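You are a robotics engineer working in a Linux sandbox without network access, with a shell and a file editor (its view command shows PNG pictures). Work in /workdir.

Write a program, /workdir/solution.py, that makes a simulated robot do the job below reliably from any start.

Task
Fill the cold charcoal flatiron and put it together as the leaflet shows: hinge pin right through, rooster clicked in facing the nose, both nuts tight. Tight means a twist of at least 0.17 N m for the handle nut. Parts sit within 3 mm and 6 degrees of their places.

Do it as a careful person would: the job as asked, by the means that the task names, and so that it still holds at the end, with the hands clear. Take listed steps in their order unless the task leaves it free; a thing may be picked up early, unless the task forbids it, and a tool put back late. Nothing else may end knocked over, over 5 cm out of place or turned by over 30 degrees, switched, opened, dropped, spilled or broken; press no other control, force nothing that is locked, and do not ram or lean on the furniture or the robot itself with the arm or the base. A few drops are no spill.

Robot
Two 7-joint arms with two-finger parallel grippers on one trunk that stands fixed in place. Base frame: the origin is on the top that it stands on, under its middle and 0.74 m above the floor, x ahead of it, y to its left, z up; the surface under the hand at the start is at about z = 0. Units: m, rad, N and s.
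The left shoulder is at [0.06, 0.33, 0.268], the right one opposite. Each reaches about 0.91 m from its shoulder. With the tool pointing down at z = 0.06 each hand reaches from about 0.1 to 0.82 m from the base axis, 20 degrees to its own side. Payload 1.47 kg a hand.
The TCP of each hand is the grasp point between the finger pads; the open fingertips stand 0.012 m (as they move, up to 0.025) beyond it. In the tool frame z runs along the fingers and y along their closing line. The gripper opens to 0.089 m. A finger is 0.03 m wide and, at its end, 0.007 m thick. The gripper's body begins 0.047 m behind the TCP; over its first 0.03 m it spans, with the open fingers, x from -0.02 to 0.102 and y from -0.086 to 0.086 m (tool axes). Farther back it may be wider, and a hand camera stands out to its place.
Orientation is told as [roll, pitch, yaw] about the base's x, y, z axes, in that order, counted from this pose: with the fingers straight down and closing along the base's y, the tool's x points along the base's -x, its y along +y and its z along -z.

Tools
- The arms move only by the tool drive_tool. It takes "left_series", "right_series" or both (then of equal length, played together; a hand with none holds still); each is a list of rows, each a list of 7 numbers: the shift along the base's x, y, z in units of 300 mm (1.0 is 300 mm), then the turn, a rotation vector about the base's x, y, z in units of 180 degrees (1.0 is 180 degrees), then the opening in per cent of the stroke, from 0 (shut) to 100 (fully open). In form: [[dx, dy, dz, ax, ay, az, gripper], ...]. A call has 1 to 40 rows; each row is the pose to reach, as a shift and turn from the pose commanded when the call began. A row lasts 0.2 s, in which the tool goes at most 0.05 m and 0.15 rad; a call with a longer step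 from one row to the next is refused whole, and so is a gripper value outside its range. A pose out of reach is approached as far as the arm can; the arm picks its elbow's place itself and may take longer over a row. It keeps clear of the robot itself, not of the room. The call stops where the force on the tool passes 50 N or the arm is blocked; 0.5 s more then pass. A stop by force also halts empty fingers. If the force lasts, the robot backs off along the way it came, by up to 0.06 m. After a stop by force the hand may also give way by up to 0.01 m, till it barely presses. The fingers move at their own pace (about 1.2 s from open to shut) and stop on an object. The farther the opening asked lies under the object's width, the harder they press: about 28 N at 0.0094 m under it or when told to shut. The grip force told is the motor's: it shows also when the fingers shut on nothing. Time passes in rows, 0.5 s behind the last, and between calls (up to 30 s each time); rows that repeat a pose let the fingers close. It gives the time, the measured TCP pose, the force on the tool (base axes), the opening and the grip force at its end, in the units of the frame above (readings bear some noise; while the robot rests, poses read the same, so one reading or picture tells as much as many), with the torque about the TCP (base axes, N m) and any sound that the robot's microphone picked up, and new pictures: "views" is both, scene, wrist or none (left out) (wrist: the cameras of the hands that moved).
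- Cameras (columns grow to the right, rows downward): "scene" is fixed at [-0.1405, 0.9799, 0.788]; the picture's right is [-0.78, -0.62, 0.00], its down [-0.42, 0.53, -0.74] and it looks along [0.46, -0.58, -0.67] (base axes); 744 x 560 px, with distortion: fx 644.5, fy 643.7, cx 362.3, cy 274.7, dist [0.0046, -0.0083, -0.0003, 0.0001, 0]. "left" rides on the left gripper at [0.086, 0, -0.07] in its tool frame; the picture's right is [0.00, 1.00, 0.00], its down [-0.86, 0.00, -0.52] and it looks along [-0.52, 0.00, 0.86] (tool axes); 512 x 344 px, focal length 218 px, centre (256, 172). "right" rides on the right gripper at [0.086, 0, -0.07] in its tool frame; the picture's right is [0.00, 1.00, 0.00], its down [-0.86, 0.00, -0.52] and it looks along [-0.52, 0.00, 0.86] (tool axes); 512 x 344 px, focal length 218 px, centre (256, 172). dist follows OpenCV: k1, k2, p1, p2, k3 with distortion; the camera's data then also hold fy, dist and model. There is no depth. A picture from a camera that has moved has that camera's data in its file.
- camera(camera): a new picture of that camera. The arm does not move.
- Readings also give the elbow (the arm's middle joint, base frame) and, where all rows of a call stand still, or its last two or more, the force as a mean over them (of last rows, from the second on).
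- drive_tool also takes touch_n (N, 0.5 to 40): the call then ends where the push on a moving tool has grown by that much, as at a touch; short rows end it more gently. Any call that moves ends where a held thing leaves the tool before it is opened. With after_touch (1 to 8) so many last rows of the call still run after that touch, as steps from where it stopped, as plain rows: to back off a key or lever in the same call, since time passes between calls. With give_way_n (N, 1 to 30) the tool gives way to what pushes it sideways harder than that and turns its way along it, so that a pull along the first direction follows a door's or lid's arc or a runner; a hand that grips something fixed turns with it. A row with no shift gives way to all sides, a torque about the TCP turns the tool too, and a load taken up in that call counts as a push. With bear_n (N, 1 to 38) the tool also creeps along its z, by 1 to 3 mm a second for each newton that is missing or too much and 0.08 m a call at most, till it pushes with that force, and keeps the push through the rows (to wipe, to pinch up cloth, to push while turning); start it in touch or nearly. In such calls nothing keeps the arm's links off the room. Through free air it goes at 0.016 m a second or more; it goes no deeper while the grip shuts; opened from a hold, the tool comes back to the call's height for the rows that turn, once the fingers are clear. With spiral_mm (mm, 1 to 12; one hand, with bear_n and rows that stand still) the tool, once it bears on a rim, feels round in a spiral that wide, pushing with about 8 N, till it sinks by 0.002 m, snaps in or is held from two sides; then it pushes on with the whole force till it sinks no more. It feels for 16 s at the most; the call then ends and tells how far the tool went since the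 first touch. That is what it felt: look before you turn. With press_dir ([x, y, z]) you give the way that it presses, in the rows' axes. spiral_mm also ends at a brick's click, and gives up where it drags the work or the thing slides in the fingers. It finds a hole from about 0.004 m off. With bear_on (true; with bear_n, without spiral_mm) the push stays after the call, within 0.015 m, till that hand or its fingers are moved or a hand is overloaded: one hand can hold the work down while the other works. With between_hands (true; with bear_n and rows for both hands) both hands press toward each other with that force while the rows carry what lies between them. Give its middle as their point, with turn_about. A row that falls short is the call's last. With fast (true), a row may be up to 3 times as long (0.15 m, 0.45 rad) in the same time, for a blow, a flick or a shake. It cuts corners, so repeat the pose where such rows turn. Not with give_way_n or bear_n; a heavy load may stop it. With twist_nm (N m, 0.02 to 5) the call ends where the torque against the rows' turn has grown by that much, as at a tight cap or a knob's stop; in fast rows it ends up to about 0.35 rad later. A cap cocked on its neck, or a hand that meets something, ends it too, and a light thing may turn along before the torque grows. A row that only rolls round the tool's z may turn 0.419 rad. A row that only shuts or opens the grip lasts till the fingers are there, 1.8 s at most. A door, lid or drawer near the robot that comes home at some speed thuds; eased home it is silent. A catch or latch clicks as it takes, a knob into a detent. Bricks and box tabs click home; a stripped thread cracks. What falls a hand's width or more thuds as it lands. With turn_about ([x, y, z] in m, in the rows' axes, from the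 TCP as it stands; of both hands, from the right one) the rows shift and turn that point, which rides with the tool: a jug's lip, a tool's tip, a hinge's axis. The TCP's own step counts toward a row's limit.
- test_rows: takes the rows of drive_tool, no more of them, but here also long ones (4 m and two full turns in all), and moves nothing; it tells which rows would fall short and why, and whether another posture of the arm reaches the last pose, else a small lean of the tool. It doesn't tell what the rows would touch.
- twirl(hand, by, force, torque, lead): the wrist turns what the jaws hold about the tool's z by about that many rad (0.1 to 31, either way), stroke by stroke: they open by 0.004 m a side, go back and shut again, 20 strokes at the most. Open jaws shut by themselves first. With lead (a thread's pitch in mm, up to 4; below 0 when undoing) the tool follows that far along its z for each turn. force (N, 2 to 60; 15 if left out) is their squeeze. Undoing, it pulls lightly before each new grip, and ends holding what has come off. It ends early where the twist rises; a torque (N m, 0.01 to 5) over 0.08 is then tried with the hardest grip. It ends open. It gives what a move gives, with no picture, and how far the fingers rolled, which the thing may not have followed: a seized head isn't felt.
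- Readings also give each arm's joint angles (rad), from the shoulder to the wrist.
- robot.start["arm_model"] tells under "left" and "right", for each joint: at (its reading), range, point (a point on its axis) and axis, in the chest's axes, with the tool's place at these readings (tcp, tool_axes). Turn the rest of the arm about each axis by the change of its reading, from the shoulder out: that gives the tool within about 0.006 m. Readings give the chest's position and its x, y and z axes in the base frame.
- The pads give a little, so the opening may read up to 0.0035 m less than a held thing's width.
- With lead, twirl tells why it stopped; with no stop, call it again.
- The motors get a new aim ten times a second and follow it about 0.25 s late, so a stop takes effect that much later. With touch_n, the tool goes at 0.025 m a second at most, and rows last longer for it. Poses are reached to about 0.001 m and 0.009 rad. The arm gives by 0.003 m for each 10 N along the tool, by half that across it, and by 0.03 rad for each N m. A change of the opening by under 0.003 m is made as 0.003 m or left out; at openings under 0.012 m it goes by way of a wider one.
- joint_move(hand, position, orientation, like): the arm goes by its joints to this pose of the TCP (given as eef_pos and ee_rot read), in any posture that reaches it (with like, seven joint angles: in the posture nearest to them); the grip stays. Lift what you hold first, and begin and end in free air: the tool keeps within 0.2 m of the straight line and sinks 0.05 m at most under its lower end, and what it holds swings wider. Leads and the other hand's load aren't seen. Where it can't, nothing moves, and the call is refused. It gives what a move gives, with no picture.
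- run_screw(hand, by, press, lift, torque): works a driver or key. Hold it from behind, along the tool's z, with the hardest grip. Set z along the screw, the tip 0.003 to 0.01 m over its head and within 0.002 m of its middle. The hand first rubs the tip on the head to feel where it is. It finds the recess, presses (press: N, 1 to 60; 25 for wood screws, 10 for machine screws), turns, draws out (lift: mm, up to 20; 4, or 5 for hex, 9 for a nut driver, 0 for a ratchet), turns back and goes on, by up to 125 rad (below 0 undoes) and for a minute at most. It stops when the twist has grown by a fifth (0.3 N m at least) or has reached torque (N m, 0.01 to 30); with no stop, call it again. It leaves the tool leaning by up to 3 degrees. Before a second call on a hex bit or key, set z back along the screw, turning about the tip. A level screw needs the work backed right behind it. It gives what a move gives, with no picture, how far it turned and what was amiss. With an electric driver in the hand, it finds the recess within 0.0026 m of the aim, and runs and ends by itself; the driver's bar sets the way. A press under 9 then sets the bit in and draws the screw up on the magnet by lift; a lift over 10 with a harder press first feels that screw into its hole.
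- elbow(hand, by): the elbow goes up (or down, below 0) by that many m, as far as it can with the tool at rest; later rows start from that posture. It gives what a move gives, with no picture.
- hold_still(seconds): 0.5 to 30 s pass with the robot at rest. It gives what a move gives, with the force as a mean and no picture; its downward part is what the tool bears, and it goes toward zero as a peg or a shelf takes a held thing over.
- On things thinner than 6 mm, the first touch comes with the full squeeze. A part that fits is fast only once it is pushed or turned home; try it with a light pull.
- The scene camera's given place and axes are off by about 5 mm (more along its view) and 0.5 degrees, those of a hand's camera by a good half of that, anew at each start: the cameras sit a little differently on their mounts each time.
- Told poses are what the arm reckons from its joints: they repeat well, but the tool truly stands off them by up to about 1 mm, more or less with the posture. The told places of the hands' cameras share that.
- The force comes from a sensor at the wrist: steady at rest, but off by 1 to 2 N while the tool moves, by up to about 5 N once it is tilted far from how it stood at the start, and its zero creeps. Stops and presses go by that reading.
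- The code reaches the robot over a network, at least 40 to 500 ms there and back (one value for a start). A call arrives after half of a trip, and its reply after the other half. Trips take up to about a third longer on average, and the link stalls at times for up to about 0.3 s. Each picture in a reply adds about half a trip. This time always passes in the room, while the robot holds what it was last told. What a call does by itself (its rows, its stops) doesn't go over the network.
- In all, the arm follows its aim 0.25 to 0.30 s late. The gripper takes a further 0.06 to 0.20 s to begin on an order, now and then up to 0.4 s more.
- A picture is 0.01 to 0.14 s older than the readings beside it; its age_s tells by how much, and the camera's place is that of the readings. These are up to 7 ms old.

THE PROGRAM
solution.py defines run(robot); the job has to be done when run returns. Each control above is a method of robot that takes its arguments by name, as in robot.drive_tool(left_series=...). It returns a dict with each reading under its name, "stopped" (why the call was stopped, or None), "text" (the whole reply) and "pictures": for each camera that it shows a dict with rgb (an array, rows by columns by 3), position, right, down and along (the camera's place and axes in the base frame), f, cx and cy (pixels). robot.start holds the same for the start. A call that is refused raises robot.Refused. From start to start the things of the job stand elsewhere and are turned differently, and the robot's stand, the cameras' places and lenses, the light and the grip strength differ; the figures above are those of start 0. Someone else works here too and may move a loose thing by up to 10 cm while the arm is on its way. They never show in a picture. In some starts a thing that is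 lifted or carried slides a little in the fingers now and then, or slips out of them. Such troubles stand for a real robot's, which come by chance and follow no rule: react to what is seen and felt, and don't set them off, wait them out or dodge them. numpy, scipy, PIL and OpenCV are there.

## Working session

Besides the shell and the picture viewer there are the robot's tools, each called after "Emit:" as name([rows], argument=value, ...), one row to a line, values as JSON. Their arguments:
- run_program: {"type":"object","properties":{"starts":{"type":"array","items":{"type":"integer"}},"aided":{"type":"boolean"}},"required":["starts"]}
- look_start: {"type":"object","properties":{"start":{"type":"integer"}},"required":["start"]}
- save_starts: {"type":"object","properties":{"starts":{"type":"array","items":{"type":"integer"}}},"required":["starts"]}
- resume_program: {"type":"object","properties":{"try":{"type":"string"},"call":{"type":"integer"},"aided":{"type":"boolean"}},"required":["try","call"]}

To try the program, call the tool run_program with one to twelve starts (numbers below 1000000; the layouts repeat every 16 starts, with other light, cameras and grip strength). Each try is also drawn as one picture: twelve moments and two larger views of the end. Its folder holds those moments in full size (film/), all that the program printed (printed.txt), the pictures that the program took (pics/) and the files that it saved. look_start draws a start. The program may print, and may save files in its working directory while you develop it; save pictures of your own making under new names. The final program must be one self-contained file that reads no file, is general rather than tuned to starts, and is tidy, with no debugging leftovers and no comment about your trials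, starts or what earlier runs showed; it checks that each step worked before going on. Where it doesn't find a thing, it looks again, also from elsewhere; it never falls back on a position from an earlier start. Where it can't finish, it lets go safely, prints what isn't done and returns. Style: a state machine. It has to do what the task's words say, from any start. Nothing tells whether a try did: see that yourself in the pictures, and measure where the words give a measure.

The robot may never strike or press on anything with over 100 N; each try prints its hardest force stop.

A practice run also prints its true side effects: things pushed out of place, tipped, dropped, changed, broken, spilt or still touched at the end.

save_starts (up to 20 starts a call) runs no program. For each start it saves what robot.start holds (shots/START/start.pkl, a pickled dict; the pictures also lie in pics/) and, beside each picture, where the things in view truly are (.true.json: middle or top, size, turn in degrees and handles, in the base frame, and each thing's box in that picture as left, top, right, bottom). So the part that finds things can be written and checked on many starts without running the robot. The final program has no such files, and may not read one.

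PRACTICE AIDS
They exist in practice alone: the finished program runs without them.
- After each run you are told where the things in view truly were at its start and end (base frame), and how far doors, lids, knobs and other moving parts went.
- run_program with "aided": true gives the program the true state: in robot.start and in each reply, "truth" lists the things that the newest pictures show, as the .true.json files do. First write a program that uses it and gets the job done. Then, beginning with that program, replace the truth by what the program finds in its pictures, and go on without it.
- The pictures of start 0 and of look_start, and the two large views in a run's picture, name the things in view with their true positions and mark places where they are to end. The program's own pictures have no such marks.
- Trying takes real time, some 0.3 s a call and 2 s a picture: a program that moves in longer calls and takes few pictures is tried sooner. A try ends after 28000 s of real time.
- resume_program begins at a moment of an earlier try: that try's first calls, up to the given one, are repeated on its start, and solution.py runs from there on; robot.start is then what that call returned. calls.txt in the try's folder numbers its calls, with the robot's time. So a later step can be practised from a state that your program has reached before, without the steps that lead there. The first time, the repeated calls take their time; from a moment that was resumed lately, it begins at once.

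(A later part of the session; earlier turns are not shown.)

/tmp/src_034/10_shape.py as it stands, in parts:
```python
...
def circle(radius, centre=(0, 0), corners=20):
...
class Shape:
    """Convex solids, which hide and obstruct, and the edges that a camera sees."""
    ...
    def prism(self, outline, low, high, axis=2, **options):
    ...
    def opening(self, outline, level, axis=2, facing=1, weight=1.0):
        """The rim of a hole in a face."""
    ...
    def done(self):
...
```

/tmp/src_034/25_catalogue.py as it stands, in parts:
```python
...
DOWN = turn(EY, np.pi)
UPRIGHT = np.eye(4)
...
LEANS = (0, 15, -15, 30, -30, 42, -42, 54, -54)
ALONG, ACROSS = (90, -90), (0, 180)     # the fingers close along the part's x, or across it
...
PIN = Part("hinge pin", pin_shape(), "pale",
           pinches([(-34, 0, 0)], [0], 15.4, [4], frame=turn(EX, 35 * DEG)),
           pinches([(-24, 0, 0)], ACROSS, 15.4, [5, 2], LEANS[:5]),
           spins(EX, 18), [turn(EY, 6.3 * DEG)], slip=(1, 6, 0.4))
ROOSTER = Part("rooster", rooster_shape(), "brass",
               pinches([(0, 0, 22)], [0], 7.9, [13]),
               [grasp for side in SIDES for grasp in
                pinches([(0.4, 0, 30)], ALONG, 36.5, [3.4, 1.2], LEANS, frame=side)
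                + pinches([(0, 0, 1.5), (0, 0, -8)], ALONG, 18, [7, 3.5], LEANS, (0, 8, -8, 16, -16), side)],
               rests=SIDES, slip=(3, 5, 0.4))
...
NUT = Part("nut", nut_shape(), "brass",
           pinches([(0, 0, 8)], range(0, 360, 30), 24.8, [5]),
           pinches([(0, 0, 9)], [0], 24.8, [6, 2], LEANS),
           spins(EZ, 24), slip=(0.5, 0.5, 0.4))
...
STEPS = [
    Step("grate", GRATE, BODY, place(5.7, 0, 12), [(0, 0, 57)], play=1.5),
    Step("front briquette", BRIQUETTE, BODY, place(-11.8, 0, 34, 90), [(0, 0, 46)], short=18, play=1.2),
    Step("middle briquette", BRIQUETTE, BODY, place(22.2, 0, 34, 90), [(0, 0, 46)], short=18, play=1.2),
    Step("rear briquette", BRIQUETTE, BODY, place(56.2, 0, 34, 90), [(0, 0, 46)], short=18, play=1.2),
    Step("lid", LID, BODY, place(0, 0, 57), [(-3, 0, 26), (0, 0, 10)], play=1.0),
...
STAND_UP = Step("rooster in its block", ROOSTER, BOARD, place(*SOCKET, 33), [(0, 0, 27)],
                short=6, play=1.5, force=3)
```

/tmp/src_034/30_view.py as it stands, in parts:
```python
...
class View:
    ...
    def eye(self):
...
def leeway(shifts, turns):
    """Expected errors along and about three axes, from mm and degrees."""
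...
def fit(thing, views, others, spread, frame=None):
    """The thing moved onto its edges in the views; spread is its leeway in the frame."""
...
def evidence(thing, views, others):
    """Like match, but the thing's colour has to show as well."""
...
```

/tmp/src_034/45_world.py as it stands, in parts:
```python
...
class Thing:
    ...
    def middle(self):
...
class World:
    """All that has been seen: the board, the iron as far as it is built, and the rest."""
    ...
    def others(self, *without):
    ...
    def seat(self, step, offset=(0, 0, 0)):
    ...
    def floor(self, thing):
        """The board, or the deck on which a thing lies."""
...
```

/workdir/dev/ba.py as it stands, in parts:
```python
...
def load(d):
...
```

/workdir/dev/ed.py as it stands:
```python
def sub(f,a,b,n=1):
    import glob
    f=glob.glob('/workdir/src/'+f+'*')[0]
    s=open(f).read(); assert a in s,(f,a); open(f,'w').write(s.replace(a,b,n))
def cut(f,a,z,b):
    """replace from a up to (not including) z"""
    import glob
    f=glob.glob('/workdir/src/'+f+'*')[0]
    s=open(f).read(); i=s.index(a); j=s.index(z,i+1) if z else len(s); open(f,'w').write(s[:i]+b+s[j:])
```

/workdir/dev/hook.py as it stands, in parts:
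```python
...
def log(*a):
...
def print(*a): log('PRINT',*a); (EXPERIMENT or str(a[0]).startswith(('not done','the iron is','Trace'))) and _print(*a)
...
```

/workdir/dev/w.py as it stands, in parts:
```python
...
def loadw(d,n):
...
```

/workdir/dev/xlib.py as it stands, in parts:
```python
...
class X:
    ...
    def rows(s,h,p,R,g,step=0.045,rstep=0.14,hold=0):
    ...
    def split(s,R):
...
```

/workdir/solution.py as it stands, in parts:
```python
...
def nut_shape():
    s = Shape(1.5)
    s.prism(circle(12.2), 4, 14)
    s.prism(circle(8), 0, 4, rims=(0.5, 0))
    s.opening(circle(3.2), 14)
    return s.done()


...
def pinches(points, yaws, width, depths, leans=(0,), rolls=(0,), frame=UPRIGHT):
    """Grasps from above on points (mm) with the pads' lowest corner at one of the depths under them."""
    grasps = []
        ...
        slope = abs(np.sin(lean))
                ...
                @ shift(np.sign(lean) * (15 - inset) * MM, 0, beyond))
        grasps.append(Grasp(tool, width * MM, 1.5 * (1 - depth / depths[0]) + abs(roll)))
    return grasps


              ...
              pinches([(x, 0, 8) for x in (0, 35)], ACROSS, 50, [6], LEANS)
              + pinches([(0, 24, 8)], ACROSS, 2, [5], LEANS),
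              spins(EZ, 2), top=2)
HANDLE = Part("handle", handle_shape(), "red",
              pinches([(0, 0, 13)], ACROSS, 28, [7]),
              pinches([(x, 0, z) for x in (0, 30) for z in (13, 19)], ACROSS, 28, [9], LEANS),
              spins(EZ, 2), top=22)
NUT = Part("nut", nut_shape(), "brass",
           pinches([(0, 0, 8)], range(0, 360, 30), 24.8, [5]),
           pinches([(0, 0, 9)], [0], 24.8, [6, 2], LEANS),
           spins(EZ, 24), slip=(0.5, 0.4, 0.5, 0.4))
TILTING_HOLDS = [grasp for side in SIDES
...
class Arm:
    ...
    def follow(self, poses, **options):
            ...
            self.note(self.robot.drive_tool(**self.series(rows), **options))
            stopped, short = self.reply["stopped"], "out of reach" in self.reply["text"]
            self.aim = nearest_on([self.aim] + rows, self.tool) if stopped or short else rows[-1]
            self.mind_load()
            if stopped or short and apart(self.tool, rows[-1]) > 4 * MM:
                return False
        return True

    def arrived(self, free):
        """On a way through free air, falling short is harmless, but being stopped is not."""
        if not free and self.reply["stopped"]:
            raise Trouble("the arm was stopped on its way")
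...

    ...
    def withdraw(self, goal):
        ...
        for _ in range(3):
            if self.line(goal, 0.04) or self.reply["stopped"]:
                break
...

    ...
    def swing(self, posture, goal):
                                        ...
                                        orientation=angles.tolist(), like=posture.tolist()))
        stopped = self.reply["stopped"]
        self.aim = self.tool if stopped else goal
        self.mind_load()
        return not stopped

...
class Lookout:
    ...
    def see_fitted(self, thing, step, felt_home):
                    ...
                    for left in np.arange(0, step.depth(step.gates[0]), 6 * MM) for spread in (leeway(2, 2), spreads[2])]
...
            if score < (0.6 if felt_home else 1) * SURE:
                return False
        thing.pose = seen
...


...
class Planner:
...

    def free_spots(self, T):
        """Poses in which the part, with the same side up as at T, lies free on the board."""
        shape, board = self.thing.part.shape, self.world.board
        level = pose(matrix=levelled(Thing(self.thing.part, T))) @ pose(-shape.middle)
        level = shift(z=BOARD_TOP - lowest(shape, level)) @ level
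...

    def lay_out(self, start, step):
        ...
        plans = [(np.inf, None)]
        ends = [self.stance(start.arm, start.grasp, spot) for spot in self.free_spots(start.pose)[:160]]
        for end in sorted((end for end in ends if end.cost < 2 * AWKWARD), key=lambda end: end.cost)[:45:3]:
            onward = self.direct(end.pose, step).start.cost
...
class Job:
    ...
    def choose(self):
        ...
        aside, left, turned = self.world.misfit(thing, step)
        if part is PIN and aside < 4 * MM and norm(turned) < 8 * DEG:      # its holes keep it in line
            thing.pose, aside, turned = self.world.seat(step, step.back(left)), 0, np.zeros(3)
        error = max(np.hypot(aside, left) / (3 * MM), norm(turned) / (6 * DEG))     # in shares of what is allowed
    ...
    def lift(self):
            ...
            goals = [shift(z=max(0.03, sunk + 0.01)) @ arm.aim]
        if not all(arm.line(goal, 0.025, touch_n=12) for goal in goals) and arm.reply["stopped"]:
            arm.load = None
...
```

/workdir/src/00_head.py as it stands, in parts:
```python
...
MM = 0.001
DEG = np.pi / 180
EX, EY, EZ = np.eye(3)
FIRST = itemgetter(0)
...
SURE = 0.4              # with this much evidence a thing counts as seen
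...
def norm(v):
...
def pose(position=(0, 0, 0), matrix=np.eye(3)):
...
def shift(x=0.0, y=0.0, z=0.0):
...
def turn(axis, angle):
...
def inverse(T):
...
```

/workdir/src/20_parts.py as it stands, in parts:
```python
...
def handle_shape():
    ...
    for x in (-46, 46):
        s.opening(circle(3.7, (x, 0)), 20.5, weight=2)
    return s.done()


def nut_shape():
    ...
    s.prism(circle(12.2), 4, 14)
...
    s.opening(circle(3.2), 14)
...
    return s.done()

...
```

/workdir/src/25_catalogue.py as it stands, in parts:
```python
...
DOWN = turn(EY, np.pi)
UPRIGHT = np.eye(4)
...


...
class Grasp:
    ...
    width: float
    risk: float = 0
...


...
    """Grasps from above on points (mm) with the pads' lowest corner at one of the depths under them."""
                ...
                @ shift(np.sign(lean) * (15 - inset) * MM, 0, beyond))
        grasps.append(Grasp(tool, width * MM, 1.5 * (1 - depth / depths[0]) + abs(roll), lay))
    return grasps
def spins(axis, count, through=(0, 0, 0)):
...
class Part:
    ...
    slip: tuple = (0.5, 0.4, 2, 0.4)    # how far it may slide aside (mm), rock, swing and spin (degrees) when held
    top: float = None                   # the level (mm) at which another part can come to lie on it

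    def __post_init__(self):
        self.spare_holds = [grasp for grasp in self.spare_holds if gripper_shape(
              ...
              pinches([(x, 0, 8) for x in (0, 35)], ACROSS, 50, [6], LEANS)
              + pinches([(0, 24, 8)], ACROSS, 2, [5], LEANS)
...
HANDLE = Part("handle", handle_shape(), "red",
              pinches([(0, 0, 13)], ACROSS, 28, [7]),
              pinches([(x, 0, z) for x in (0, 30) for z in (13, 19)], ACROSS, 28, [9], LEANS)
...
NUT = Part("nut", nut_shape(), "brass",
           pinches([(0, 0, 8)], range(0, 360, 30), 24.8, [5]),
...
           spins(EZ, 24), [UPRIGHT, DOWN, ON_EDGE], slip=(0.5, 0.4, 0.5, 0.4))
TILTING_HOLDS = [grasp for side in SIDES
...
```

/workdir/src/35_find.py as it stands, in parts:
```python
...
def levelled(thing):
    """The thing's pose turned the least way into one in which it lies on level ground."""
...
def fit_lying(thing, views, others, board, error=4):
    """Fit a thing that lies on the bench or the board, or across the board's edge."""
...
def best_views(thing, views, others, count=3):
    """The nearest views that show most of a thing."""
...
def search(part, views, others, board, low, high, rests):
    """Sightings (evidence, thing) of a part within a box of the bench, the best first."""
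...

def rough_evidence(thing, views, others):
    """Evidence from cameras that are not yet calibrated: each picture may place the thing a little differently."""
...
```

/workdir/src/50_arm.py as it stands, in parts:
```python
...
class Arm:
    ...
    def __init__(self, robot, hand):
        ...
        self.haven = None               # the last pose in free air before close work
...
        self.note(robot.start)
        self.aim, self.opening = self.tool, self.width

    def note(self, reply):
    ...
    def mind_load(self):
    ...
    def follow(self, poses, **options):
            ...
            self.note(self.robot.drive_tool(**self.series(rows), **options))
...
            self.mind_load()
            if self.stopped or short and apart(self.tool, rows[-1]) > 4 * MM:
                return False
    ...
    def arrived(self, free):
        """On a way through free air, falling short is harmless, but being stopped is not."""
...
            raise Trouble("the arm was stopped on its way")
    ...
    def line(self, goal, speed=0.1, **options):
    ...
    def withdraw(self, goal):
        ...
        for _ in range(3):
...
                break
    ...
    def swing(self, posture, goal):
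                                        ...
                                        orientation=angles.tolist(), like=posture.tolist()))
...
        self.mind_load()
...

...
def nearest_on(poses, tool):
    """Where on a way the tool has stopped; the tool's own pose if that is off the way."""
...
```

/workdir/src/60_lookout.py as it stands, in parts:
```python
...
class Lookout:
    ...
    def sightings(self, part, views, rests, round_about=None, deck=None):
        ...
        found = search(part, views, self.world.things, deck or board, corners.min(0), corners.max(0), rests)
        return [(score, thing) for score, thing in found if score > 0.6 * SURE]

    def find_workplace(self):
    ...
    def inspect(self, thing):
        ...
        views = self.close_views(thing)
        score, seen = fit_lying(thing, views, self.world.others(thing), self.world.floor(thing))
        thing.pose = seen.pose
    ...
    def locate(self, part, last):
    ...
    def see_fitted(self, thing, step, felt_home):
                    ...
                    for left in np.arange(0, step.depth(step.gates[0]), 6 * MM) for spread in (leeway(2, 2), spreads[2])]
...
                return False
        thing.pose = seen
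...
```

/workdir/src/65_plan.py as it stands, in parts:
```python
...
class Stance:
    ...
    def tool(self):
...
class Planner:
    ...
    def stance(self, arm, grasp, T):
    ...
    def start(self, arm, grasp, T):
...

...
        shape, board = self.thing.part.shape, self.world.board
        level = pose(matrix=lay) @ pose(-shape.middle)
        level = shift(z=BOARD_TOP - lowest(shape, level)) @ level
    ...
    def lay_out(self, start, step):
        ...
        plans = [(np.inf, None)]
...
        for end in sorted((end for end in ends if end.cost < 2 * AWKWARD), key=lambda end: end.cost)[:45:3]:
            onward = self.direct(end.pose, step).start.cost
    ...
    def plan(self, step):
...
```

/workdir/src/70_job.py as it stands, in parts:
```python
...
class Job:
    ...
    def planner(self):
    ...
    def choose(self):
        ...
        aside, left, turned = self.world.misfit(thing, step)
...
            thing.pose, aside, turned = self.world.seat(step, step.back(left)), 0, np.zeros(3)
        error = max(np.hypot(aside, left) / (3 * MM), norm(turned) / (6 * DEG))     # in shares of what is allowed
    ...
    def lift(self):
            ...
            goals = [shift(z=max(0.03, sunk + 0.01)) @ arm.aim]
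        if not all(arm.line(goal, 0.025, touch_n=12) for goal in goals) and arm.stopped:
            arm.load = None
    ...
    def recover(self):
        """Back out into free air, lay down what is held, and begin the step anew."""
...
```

View /tmp/a.png

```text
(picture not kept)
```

```bash
cd /workdir && grep -n 'reply\["stopped"\]' src/*.py | cut -c1-150; python - <<'E'
exec(open('dev/ed.py').read())
# a stop is remembered even when another reading follows it
sub('50','''        self.note(robot.start)
''','''        self.stopped = False            # the last move was stopped
        self.note(robot.start)
''')
sub('50','''            stopped, short = self.reply["stopped"], "out of reach" in self.reply["text"]
            self.aim = nearest_on([self.aim] + rows, self.tool) if stopped or short else rows[-1]
            self.mind_load()
            if stopped or short and''','''            self.stopped, short = bool(self.reply["stopped"]), "out of reach" in self.reply["text"]
            self.aim = nearest_on([self.aim] + rows, self.tool) if self.stopped or short else rows[-1]
            self.mind_load()
            if self.stopped or short and''')
sub('50','if not free and self.reply["stopped"]:','if not free and self.stopped:')
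sub('50','if self.line(goal, 0.04) or self.reply["stopped"]:','if self.line(goal, 0.04) or self.stopped:')
sub('50','''        stopped = self.reply["stopped"]
        self.aim = self.tool if stopped else goal
        self.mind_load()
        return not stopped''','''        self.stopped = bool(self.reply["stopped"])
        self.aim = self.tool if self.stopped else goal
        self.mind_load()
        return not self.stopped''')
sub('70','and arm.reply["stopped"]:','and arm.stopped:')
# a part that was felt to go home is believed to be there
sub('60','''            score, seen = max(((evidence(each, views, others), each.pose) for each in fits), key=FIRST)
            if score < (0.6 if felt_home else 1) * SURE:
''','''            score, seen = max([((score + 0.4 * SURE) * felt_home, seen),
                               *((evidence(each, views, others), each.pose) for each in fits)], key=FIRST)
            if score < SURE:
''')
sub('70','''        if part is PIN and aside < 4 * MM and norm(turned) < 8 * DEG:      # its holes keep it in line
''','''        if part is PIN and (self.felt_home or aside < 4 * MM and norm(turned) < 8 * DEG):   # its holes keep it in line
''')
# wrong side up
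sub('25','''    risk: float = 0


def pinches(points, yaws, width, depths, leans=(0,), rolls=(0,), frame=UPRIGHT):''','''    risk: float = 0
    lay: np.ndarray = None      # how the part is turned when it is laid down, if not as it was


def pinches(points, yaws, width, depths, leans=(0,), rolls=(0,), frame=UPRIGHT, lay=None):''')
sub('25','1.5 * (1 - depth / depths[0]) + abs(roll)))','1.5 * (1 - depth / depths[0]) + abs(roll), lay))')
sub('25','''              + pinches([(0, 24, 8)], ACROSS, 2, [5], LEANS),
              spins(EZ, 2), top=2)''','''              + pinches([(0, 24, 8)], ACROSS, 2, [5], LEANS)
              + pinches([(-25, 0, 4)], ACROSS, 50, [5], (54, -54, 62, -62), frame=DOWN, lay=turn(EY, 78 * DEG)),
              spins(EZ, 2), [UPRIGHT, DOWN], top=2)''')
sub('25','''ACROSS, 28, [9], LEANS),
              spins(EZ, 2), top=22)''','''ACROSS, 28, [9], LEANS)
              + pinches([(0, 6, 11)], ACROSS, 22, [3], LEANS[:5], frame=inverse(ON_EDGE), lay=turn(EX, 38 * DEG)),
              [a @ b for a in spins(EX, 2, (0, 0, 11)) for b in spins(EZ, 2)], [UPRIGHT, ON_EDGE], top=22)''')
sub('25','''           pinches([(0, 0, 9)], [0], 24.8, [6, 2], LEANS),
           spins(EZ, 24), slip''','''           pinches([(0, 0, 9)], [0], 24.8, [6, 2], LEANS, lay=UPRIGHT)
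           + pinches([(0, 0, 8)], ALONG, 24.8, [4], LEANS[5:], frame=DOWN, lay=ON_EDGE),
           spins(EZ, 24), [UPRIGHT, DOWN, ON_EDGE], slip''')
sub('25','''UPRIGHT = np.eye(4)
''','''UPRIGHT = np.eye(4)
ON_EDGE = turn(EX, np.pi / 2)
''')
sub('65','''        ends = [self.stance(start.arm, start.grasp, spot) for spot in self.free_spots(start.pose)[:160]]
''','''        lay = levelled(Thing(self.thing.part, start.pose)) if start.grasp.lay is None else start.grasp.lay
        ends = [self.stance(start.arm, start.grasp, spot) for spot in self.free_spots(start.pose, lay)[:160]]
''')
sub('65','''    def free_spots(self, T):
        """Poses in which the part, with the same side up as at T, lies free on the board."""''','''    def free_spots(self, T, lay):
        """Poses in which the part, with the same side up as in lay, lies free on the board; best near T."""''')
sub('65',"pose(matrix=levelled(Thing(self.thing.part, T)))","pose(matrix=lay)")
sub('20','''    s.prism(circle(8), 0, 4, rims=(0.5, 0))
    s.opening(circle(3.2), 14)
''','''    s.prism(circle(8), 0, 4, rims=(1, 0))
    s.opening(circle(3.2), 14)
    s.opening(circle(3.2), 0, side=-1)
''')
E
sed -n '/^class Shape/,/def done/p' src/10_shape.py; sed -n '/def facing/,/def hides/p' src/10_shape.py
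```

```text
src/50_arm.py:30:        if self.load and self.reply["stopped"]:
src/50_arm.py:62:            stopped, short = self.reply["stopped"], "out of reach" in self.reply["text"]
src/50_arm.py:71:        if not free and self.reply["stopped"]:
src/50_arm.py:92:            if self.line(goal, 0.04) or self.reply["stopped"]:
src/50_arm.py:108:        stopped = self.reply["stopped"]
src/50_arm.py:117:        return "torque asked" in str(self.reply["stopped"])
src/70_job.py:199:        if not all(arm.line(goal, 0.025, touch_n=12) for goal in goals) and arm.reply["stopped"]:
class Shape:
    """Convex solids, which hide and obstruct, and the edges that a camera sees."""

    def __init__(self, spacing=2.5, sheer=0.2):
        self.spacing = spacing * MM     # between the points along an edge
        self.sheer = sheer * MM         # edges show from this deep in a solid
        self.solids, self.lines = [], []

    def block(self, outline, low, high, axis=2):
        """A solid whose edges are not looked for."""
        self.solids.append(np.r_[ring(outline, low, axis), ring(outline, high, axis)])

    def edges(self, starts, ends, left, right, outline_only=False, weight=1.0):
        """Straight edges between faces with the normals left and right."""
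        n = len(starts)
        self.lines.append(np.c_[starts, ends, np.broadcast_to(left, (n, 3)),
                                np.broadcast_to(right, (n, 3)),
                                np.broadcast_to(outline_only, n), np.full(n, weight)])

    def loft(self, low, high, rims=(1, 1), weight=1.0, solid=True):
        """A body between two counter-clockwise rings; rims weighs the rings' edges."""
        up, sides = face_normal(low), side_normals(low, high)
        before = np.roll(sides, 1, 0)
        self.edges(low, high, before, sides, (before * sides).sum(1) > 0.8, weight)
        for points, normal, share in zip((low, high), (-up, up), rims):
            if share:
                self.edges(points, np.roll(points, -1, 0), normal, sides, weight=weight * share)
        if solid:
            self.solids.append(np.r_[low, high])

    def prism(self, outline, low, high, axis=2, **options):
        self.loft(ring(outline, low, axis), ring(outline, high, axis), **options)

    def cone(self, radii, levels, centre=(0, 0), axis=2, **options):
        self.loft(*(ring(circle(r, centre), z, axis) for r, z in zip(radii, levels)), **options)

    def rounded(self, rings, weight=1.0):
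        """A smooth body through a stack of rings; only its outline shows."""
        up, bands = face_normal(rings[0]), [side_normals(low, high) for low, high in zip(rings, rings[1:])]
        for points, below, above in zip(rings, [-up, *bands], [*bands, up]):
            self.edges(points, np.roll(points, -1, 0), below, above, True, weight)
        for low, high, sides in zip(rings, rings[1:], bands):
            self.edges(low, high, np.roll(sides, 1, 0), sides, True, weight)
        self.solids.append(np.vstack(rings))

    def opening(self, outline, level, axis=2, facing=1, weight=1.0):
        """The rim of a hole in a face."""
        points, normal = ring(outline, level, axis), np.eye(3)[axis] * facing
        self.edges(points, np.roll(points, -1, 0), normal, normal, weight=weight)

    def done(self):
    def facing(self, eye):
        """The edge points that show from the eye's side (in the shape's frame)."""
        left, right = (((eye - self.points) * normals).sum(1) > 0 for normals in (self.left, self.right))
        return np.flatnonzero(np.where(self.outline_only, left != right, left | right))

    def hides(self, eye, points):
```

```bash
cd /workdir && python - <<'E'
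exec(open('dev/ed.py').read())
sub('20','side=-1','facing=-1')
sub('20','''        s.opening(circle(3.7, (x, 0)), 20.5, weight=2)
''','''        s.opening(circle(3.7, (x, 0)), 20.5, weight=2)
        s.opening(circle(3.7, (x, 0)), 1.5, facing=-1, weight=2)
''')
sub('25','[a @ b for a in spins(EX, 2, (0, 0, 11)) for b in spins(EZ, 2)], [UPRIGHT, ON_EDGE]','spins(EZ, 2), [UPRIGHT, ON_EDGE]')
sub('25','pinches([(-25, 0, 4)]','pinches([(-35, 0, 4)]')
E
cat > /tmp/t5.py <<'E'
exec(open('/workdir/dev/layouts.py').read()); __name__='__main__'
import re,multiprocessing as mp
C=[]
for d in sorted(glob.glob('/workdir/runs/03[457]*')+glob.glob('/workdir/runs/05[34]*')):
    for l in open(d+'/log.txt'):
        m=re.search(r'v(\d+) inspect (.*) True ([\d.]+) \[(.*?)\] TRUE d=\[(.*?)\].*tilt (\d+)/(\d+)',l)
        if m: C.append((d.split('/')[-1],int(m[1]),m[2],np.array(m[4].split(),float)/1000,np.array(m[5].split(),float),int(m[7])))
def one(c):
    r,n,name,mid,d,tilt=c
    V=[loadw(r,i) for i in(n-1,n)]; v=V[1]; part=BY[name]
    th=min((t for t in v.things if t.part is part),key=lambda t:norm(t.middle-mid)); O=[t for t in v.things if t is not th]
    w=World(); w.things=v.things; w.iron=v.iron; w.board=v.things[1]; b=w.floor(th)
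    t0=time.time(); s0,seen=fit_lying(th,V,O,b)
    R=[max([0]+[s for s,_ in search(part,V,O,b,*seen.middle[:2]+[[-.012],[.012]],[rest])]) for rest in part.rests] if len(part.rests)>1 else []
    F=max(evidence(fit(Thing(part,shift(z=z*MM)@seen.pose),V,O,leeway(4,(10,10,4))),V,O) for z in(6,14,22))
    return r,n,name,d,tilt,s0,R,F,time.time()-t0
R=mp.Pool(2).map(one,C,8); pickle.dump(R,open('/tmp/t5.pkl','wb'))
E
cat > /tmp/t6.py <<'E'
import pickle,numpy as np
np.set_printoptions(precision=2,suppress=True,linewidth=200)
R=pickle.load(open('/tmp/t5.pkl','rb'))
for name in sorted({r[2] for r in R}):
    S=[r for r in R if r[2]==name]; ok=[r for r in S if abs(r[3][2])<3 and r[4]<170]; bad=[r for r in S if not(abs(r[3][2])<3 and r[4]<170)]
    print(name,len(ok),'t',round(np.mean([r[8] for r in S]),1),'free',np.sort([r[7]-r[5] for r in ok])[-4:],'bad',np.array([r[7]-r[5] for r in bad][:6]))
    if S[0][6]: print('    rests',np.sort([np.array(r[6])-r[5] for r in ok],0)[-3:].T.ravel(),'bad',np.array([np.array(r[6])-r[5] for r in bad][:6]).T.ravel())
E
python /tmp/t5.py; python /tmp/t6.py
```

```text
Still running in the background as job /tmp/bash_jobs.1000/fbddfcd65240 (pid 13905).
```

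```bash
cat /tmp/bash_jobs.1000/fbddfcd65240/stdout /tmp/bash_jobs.1000/fbddfcd65240/stderr
```

```text
briquette 188 t 0.5 free [0.04 0.04 0.04 0.08] bad [-0.    0.   -0.01  0.05 -0.01 -0.01]
grate 65 t 1.2 free [0.01 0.01 0.06 0.06] bad [0.37 0.37 0.36 0.37 0.37 0.41]
handle 55 t 1.5 free [0.01 0.01 0.01 0.01] bad []
    rests [ 0.01  0.01  0.01 -0.11 -0.1  -0.08] bad []
heat shield 61 t 1.3 free [-0.   -0.   -0.    0.01] bad []
    rests [0.   0.   0.   0.01 0.03 0.07] bad []
hinge pin 51 t 0.8 free [0.02 0.02 0.02 0.03] bad []
lid 52 t 1.5 free [0.   0.   0.01 0.07] bad []
nut 111 t 2.4 free [0.09 0.09 0.1  0.1 ] bad [ 0.01 -0.02  0.   -0.03 -0.   -0.01]
    rests [ 0.01  0.02  0.02 -0.12 -0.1  -0.1  -0.01 -0.01  0.  ] bad [-0.01  0.01 -0.01 -0.01  0.    0.02  0.03  0.01  0.02  0.01  0.05 -0.02 -0.22 -0.26 -0.24 -0.24 -0.22 -0.24]
rooster 157 t 2.8 free [0.05 0.06 0.06 0.06] bad []
    rests [0.01 0.01 0.01 0.   0.   0.  ] bad []
```

```bash
cd /workdir && cat > /tmp/t7.py <<'E'
exec(open('/workdir/dev/layouts.py').read()); __name__='__main__'
import multiprocessing as mp
R=[r for r in pickle.load(open('/tmp/t5.pkl','rb')) if r[2]=='nut']
bad=[r for r in R if r[4]>170][:8]; ok=sorted([r for r in R if r[4]<170],key=lambda r:r[5]-r[6][1])[:8]
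def shape(rad,wt,h):
    s = Shape(1.5); s.prism(circle(12.2), h, 14); s.prism(circle(rad), 0, h, rims=(wt, 0)); s.opening(circle(3.2), 14); s.opening(circle(3.2), 0, facing=-1); return s.done()
def one(a):
    NUT.shape=shape(*a); out=[]
    for r in bad+ok:
        V=[loadw(r[0],i) for i in(r[1]-1,r[1])]; v=V[1]; nx=loadw(r[0],r[1]+1)
        th=min((t for t in nx.things if t.part is NUT and t not in nx.iron),key=lambda t:norm(t.middle-nx.tool[:3,3])); O=[t for t in nx.things if t is not th]
        out.append(fit_lying(Thing(NUT,th.pose@shift(z=.014)@DOWN),V,O,v.things[1])[0]-r[5])
    return a,np.array(out)*100
np.set_printoptions(precision=0)
for a,o in mp.Pool(2).map(one,[(8,1,4),(7.5,1,4),(7,1,4),(6.5,1,4),(7,2.5,4),(7.5,2.5,4),(7,2.5,3),(7,2.5,5)]): print(a,o)
print([(r[0],r[1],r[4],round(r[6][2]-r[5],2)) for r in R if r[6][2]-r[5]>-.08])
S=[r for r in pickle.load(open('/tmp/t5.pkl','rb')) if r[2]=='heat shield']; print(np.sort([r[6][1]-r[5] for r in S])*100)
E
python /tmp/t7.py
```

```text
(8, 1, 4) [  1.   1.   2.   1.   4.  -2.   4.   4. -10. -10. -11. -14. -14. -14. -16. -14.]
(7.5, 1, 4) [  3.   1.   1.  -0.   3.  -1.   3.   4.  -9. -10. -11. -13. -14. -13. -16. -14.]
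(7, 1, 4) [  2.  -1.   0.  -0.   2.  -1.   2.   3.  -9.  -9.  -9. -13. -14. -13. -16. -14.]
(6.5, 1, 4) [  2.  -2.  -1.  -2.   1.  -3.   2.   2.  -8.  -9.  -9. -14. -13. -13. -15. -14.]
(7, 2.5, 4) [  3.  -1.  -2.  -3.  -0.  -3.   3.   3. -18. -20. -20. -20. -23. -20. -21. -38.]
(7.5, 2.5, 4) [  3.  -0.  -1.  -1.   3.  -3.   3.   2. -20. -20. -21. -19. -23. -21. -20. -37.]
(7, 2.5, 3) [  2.  -1.   0.  -1.   2.  -2.   3.   4. -17. -31. -19. -25. -33. -18. -21. -23.]
(7, 2.5, 5) [  1.  -2.  -3.  -6.  -2.  -5.   2.   3. -20. -21. -22. -20. -23. -22. -22. -29.]
[('034_start31', 132, 41, np.float64(-0.04)), ('037_start63', 132, 42, np.float64(-0.01)), ('054_start74', 151, 43, np.float64(0.0)), ('054_start79', 133, 40, np.float64(-0.01)), ('054_start90', 127, 44, np.float64(-0.01))]
[-17. -11. -10.  -9.  -9.  -9.  -9.  -8.  -8.  -7.  -7.  -7.  -7.  -7.  -7.  -7.  -7.  -7.  -6.  -6.  -6.  -6.  -6.  -6.  -6.  -6.  -6.  -6.  -6.  -5.  -5.  -5.  -5.
  -5.  -5.  -5.  -5.  -5.  -3.  -3.  -3.  -3.  -3.  -2.  -2.  -2.  -2.  -2.  -2.  -2.  -1.  -1.  -1.   0.   0.   0.   1.   1.   1.   3.   7.]
```

```bash
cd /workdir && python - <<'E'
exec(open('dev/ed.py').read())
sub('20','s.prism(circle(8), 0, 4, rims=(1, 0))','s.prism(circle(7.8), 0, 4, rims=(0.5, 0))\n    s.opening(circle(7.8), 0, facing=-1, weight=2)')
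sub('25','''    top: float = None                   # the level (mm) at which another part can come to lie on it
''','''    top: float = None                   # the level (mm) at which another part can come to lie on it
    underside: float = -0.11            # added to the evidence for lying upside down; a plain face is matched easily
''')
sub('25','''[UPRIGHT, DOWN, ON_EDGE], slip=(0.5, 0.4, 0.5, 0.4))''','''[UPRIGHT, DOWN, ON_EDGE], slip=(0.5, 0.4, 0.5, 0.4), underside=0.1)''')
sub('35','''def rough_evidence''','''def fit_fallen(thing, views, others, board):
    """Like fit_lying, but the thing may also lie another side up, or on top of something."""
    part, (score, seen) = thing.part, fit_lying(thing, views, others, board)
    results = [(score, seen)]
    for rest in part.rests if len(part.rests) > 1 else ():
        found = search(part, views, others, board, seen.middle[:2] - 0.012, seen.middle[:2] + 0.012, [rest])
        results += [(score + (part.underside if rest is DOWN else -0.03) * (score > 0.8 * SURE), each)
                    for score, each in found]
    likeliest_pose = max(results, key=FIRST)[1].pose
    for rise in (6, 14, 22):
        raised = fit(Thing(part, shift(z=rise * MM) @ likeliest_pose), views, others, leeway(4, (10, 10, 4)))
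        results.append((evidence(raised, views, others) - 0.12, raised))
    return max(results, key=FIRST)


def rough_evidence''')
sub('60','score, seen = fit_lying(thing, views, self.world.others(thing)','score, seen = fit_fallen(thing, views, self.world.others(thing)')
sub('60','''        return [(score, thing) for score, thing in found if score > 0.6 * SURE]
''','''        for spin in spins(EZ, 12) if part is ROOSTER and not deck else ():     # it may stand in its block
            guess = Thing(part, self.world.seat(STAND_UP) @ spin)
            near = best_views(guess, views, self.world.things)
            seen = fit(guess, near, self.world.things, leeway(1, (2, 2, 10)))
            found.append((evidence(seen, near, self.world.things), seen))
        return [(score, thing) for score, thing in found if score > 0.6 * SURE]
''')
E
grep -n "FIND heat shield" runs/054_start82/log.txt | head -1; ls runs/054_start82 | grep "_find" | sort -t_ -k2 -n | tr '\n' ' '
cat > /tmp/x2.py <<'E'
def EXPERIMENT(j):
    del j.survey
    for a in j.ways.arms: a.stopped=False
    def cycle(step):
        j.plan=j.planner().plan(step)
        if j.plan.cost==np.inf or j.plan.step: return False
        s=j.pick
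        while s.__name__!='find': s=s()
        j.thing=j.lookout.locate(step.part,j.thing); return True
    for i,tumble in ((7,pinches([(35,0,7)],ACROSS,50,[5],(54,-54,62,-62),lay=turn(EY,-102*DEG))),(8,pinches([(0,0,17)],ACROSS,28,[3],LEANS[:3],lay=turn(EX,60*DEG))),(9,pinches([(0,0,9)],ALONG,24.8,[4],LEANS[5:],lay=turn(EX,115*DEG))+pinches([(0,0,9)],ALONG,24.8,[4],LEANS[5:],lay=ON_EDGE))):
        step=STEPS[i]; part=step.part; j.steps=[step]; j.tried=[]
        try:
            j.thing=j.lookout.locate(part,None)
            keep=part.holds,part.spare_holds; part.holds,part.spare_holds=[],tumble
            try: cycle(step)
            finally: part.holds,part.spare_holds=keep
            log('--- back')
            for _ in range(3):
                if not cycle(step): break
        except Trouble as e: log('TR',e); j.recover()
E
```

```text
209:523 1018s FIND heat shield cpu 54
s_78_find.pkl s_111_find.pkl s_122_find.pkl s_175_find.pkl s_200_find.pkl s_211_find.pkl s_239_find.pkl s_272_find.pkl s_283_find.pkl s_316_find.pkl s_327_find.pkl s_368_find.pkl s_379_find.pkl s_421_find.pkl s_432_find.pkl s_465_find.pkl s_512_find.pkl s_523_find.pkl s_563_find.pkl s_574_find.pkl s_608_find.pkl s_619_find.pkl s_710_find.pkl s_718_find.pkl s_803_find.pkl s_811_find.pkl s_820_find.pkl 
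```

```bash
cd /workdir && ls && wc -l src/*.py && cat dev/mk.sh && cat /tmp/x2.py
```

```text
data
dev
pics
runs
shots
solution.py
src
start0
    90 src/00_head.py
   138 src/10_shape.py
   170 src/20_parts.py
   153 src/25_catalogue.py
   229 src/30_view.py
   192 src/35_find.py
    93 src/40_kin.py
   111 src/45_world.py
   139 src/50_arm.py
   183 src/55_ways.py
   196 src/60_lookout.py
   221 src/65_plan.py
   333 src/70_job.py
  2248 total
#!/bin/bash
# mk.sh [nsteps] [RUN/s_CALL_state] [experiment.py]: dev build with logging hook
cd /workdir; cat src/*.py dev/hook.py > solution.py; echo "NSTEPS=${1:-13}" >> solution.py
[ -n "$2" ] && { ls runs/$2.pkl; echo "RESUME='/workdir/runs/$2.pkl'" >> solution.py; }
[ -n "$3" ] && cat $3 >> solution.py
python -c "import solution" && echo built
def EXPERIMENT(j):
    del j.survey
    for a in j.ways.arms: a.stopped=False
    def cycle(step):
        j.plan=j.planner().plan(step)
        if j.plan.cost==np.inf or j.plan.step: return False
        s=j.pick
        while s.__name__!='find': s=s()
        j.thing=j.lookout.locate(step.part,j.thing); return True
    for i,tumble in ((7,pinches([(35,0,7)],ACROSS,50,[5],(54,-54,62,-62),lay=turn(EY,-102*DEG))),(8,pinches([(0,0,17)],ACROSS,28,[3],LEANS[:3],lay=turn(EX,60*DEG))),(9,pinches([(0,0,9)],ALONG,24.8,[4],LEANS[5:],lay=turn(EX,115*DEG))+pinches([(0,0,9)],ALONG,24.8,[4],LEANS[5:],lay=ON_EDGE))):
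        step=STEPS[i]; part=step.part; j.steps=[step]; j.tried=[]
        try:
            j.thing=j.lookout.locate(part,None)
            keep=part.holds,part.spare_holds; part.holds,part.spare_holds=[],tumble
            try: cycle(step)
            finally: part.holds,part.spare_holds=keep
            log('--- back')
            for _ in range(3):
                if not cycle(step): break
        except Trouble as e: log('TR',e); j.recover()
```

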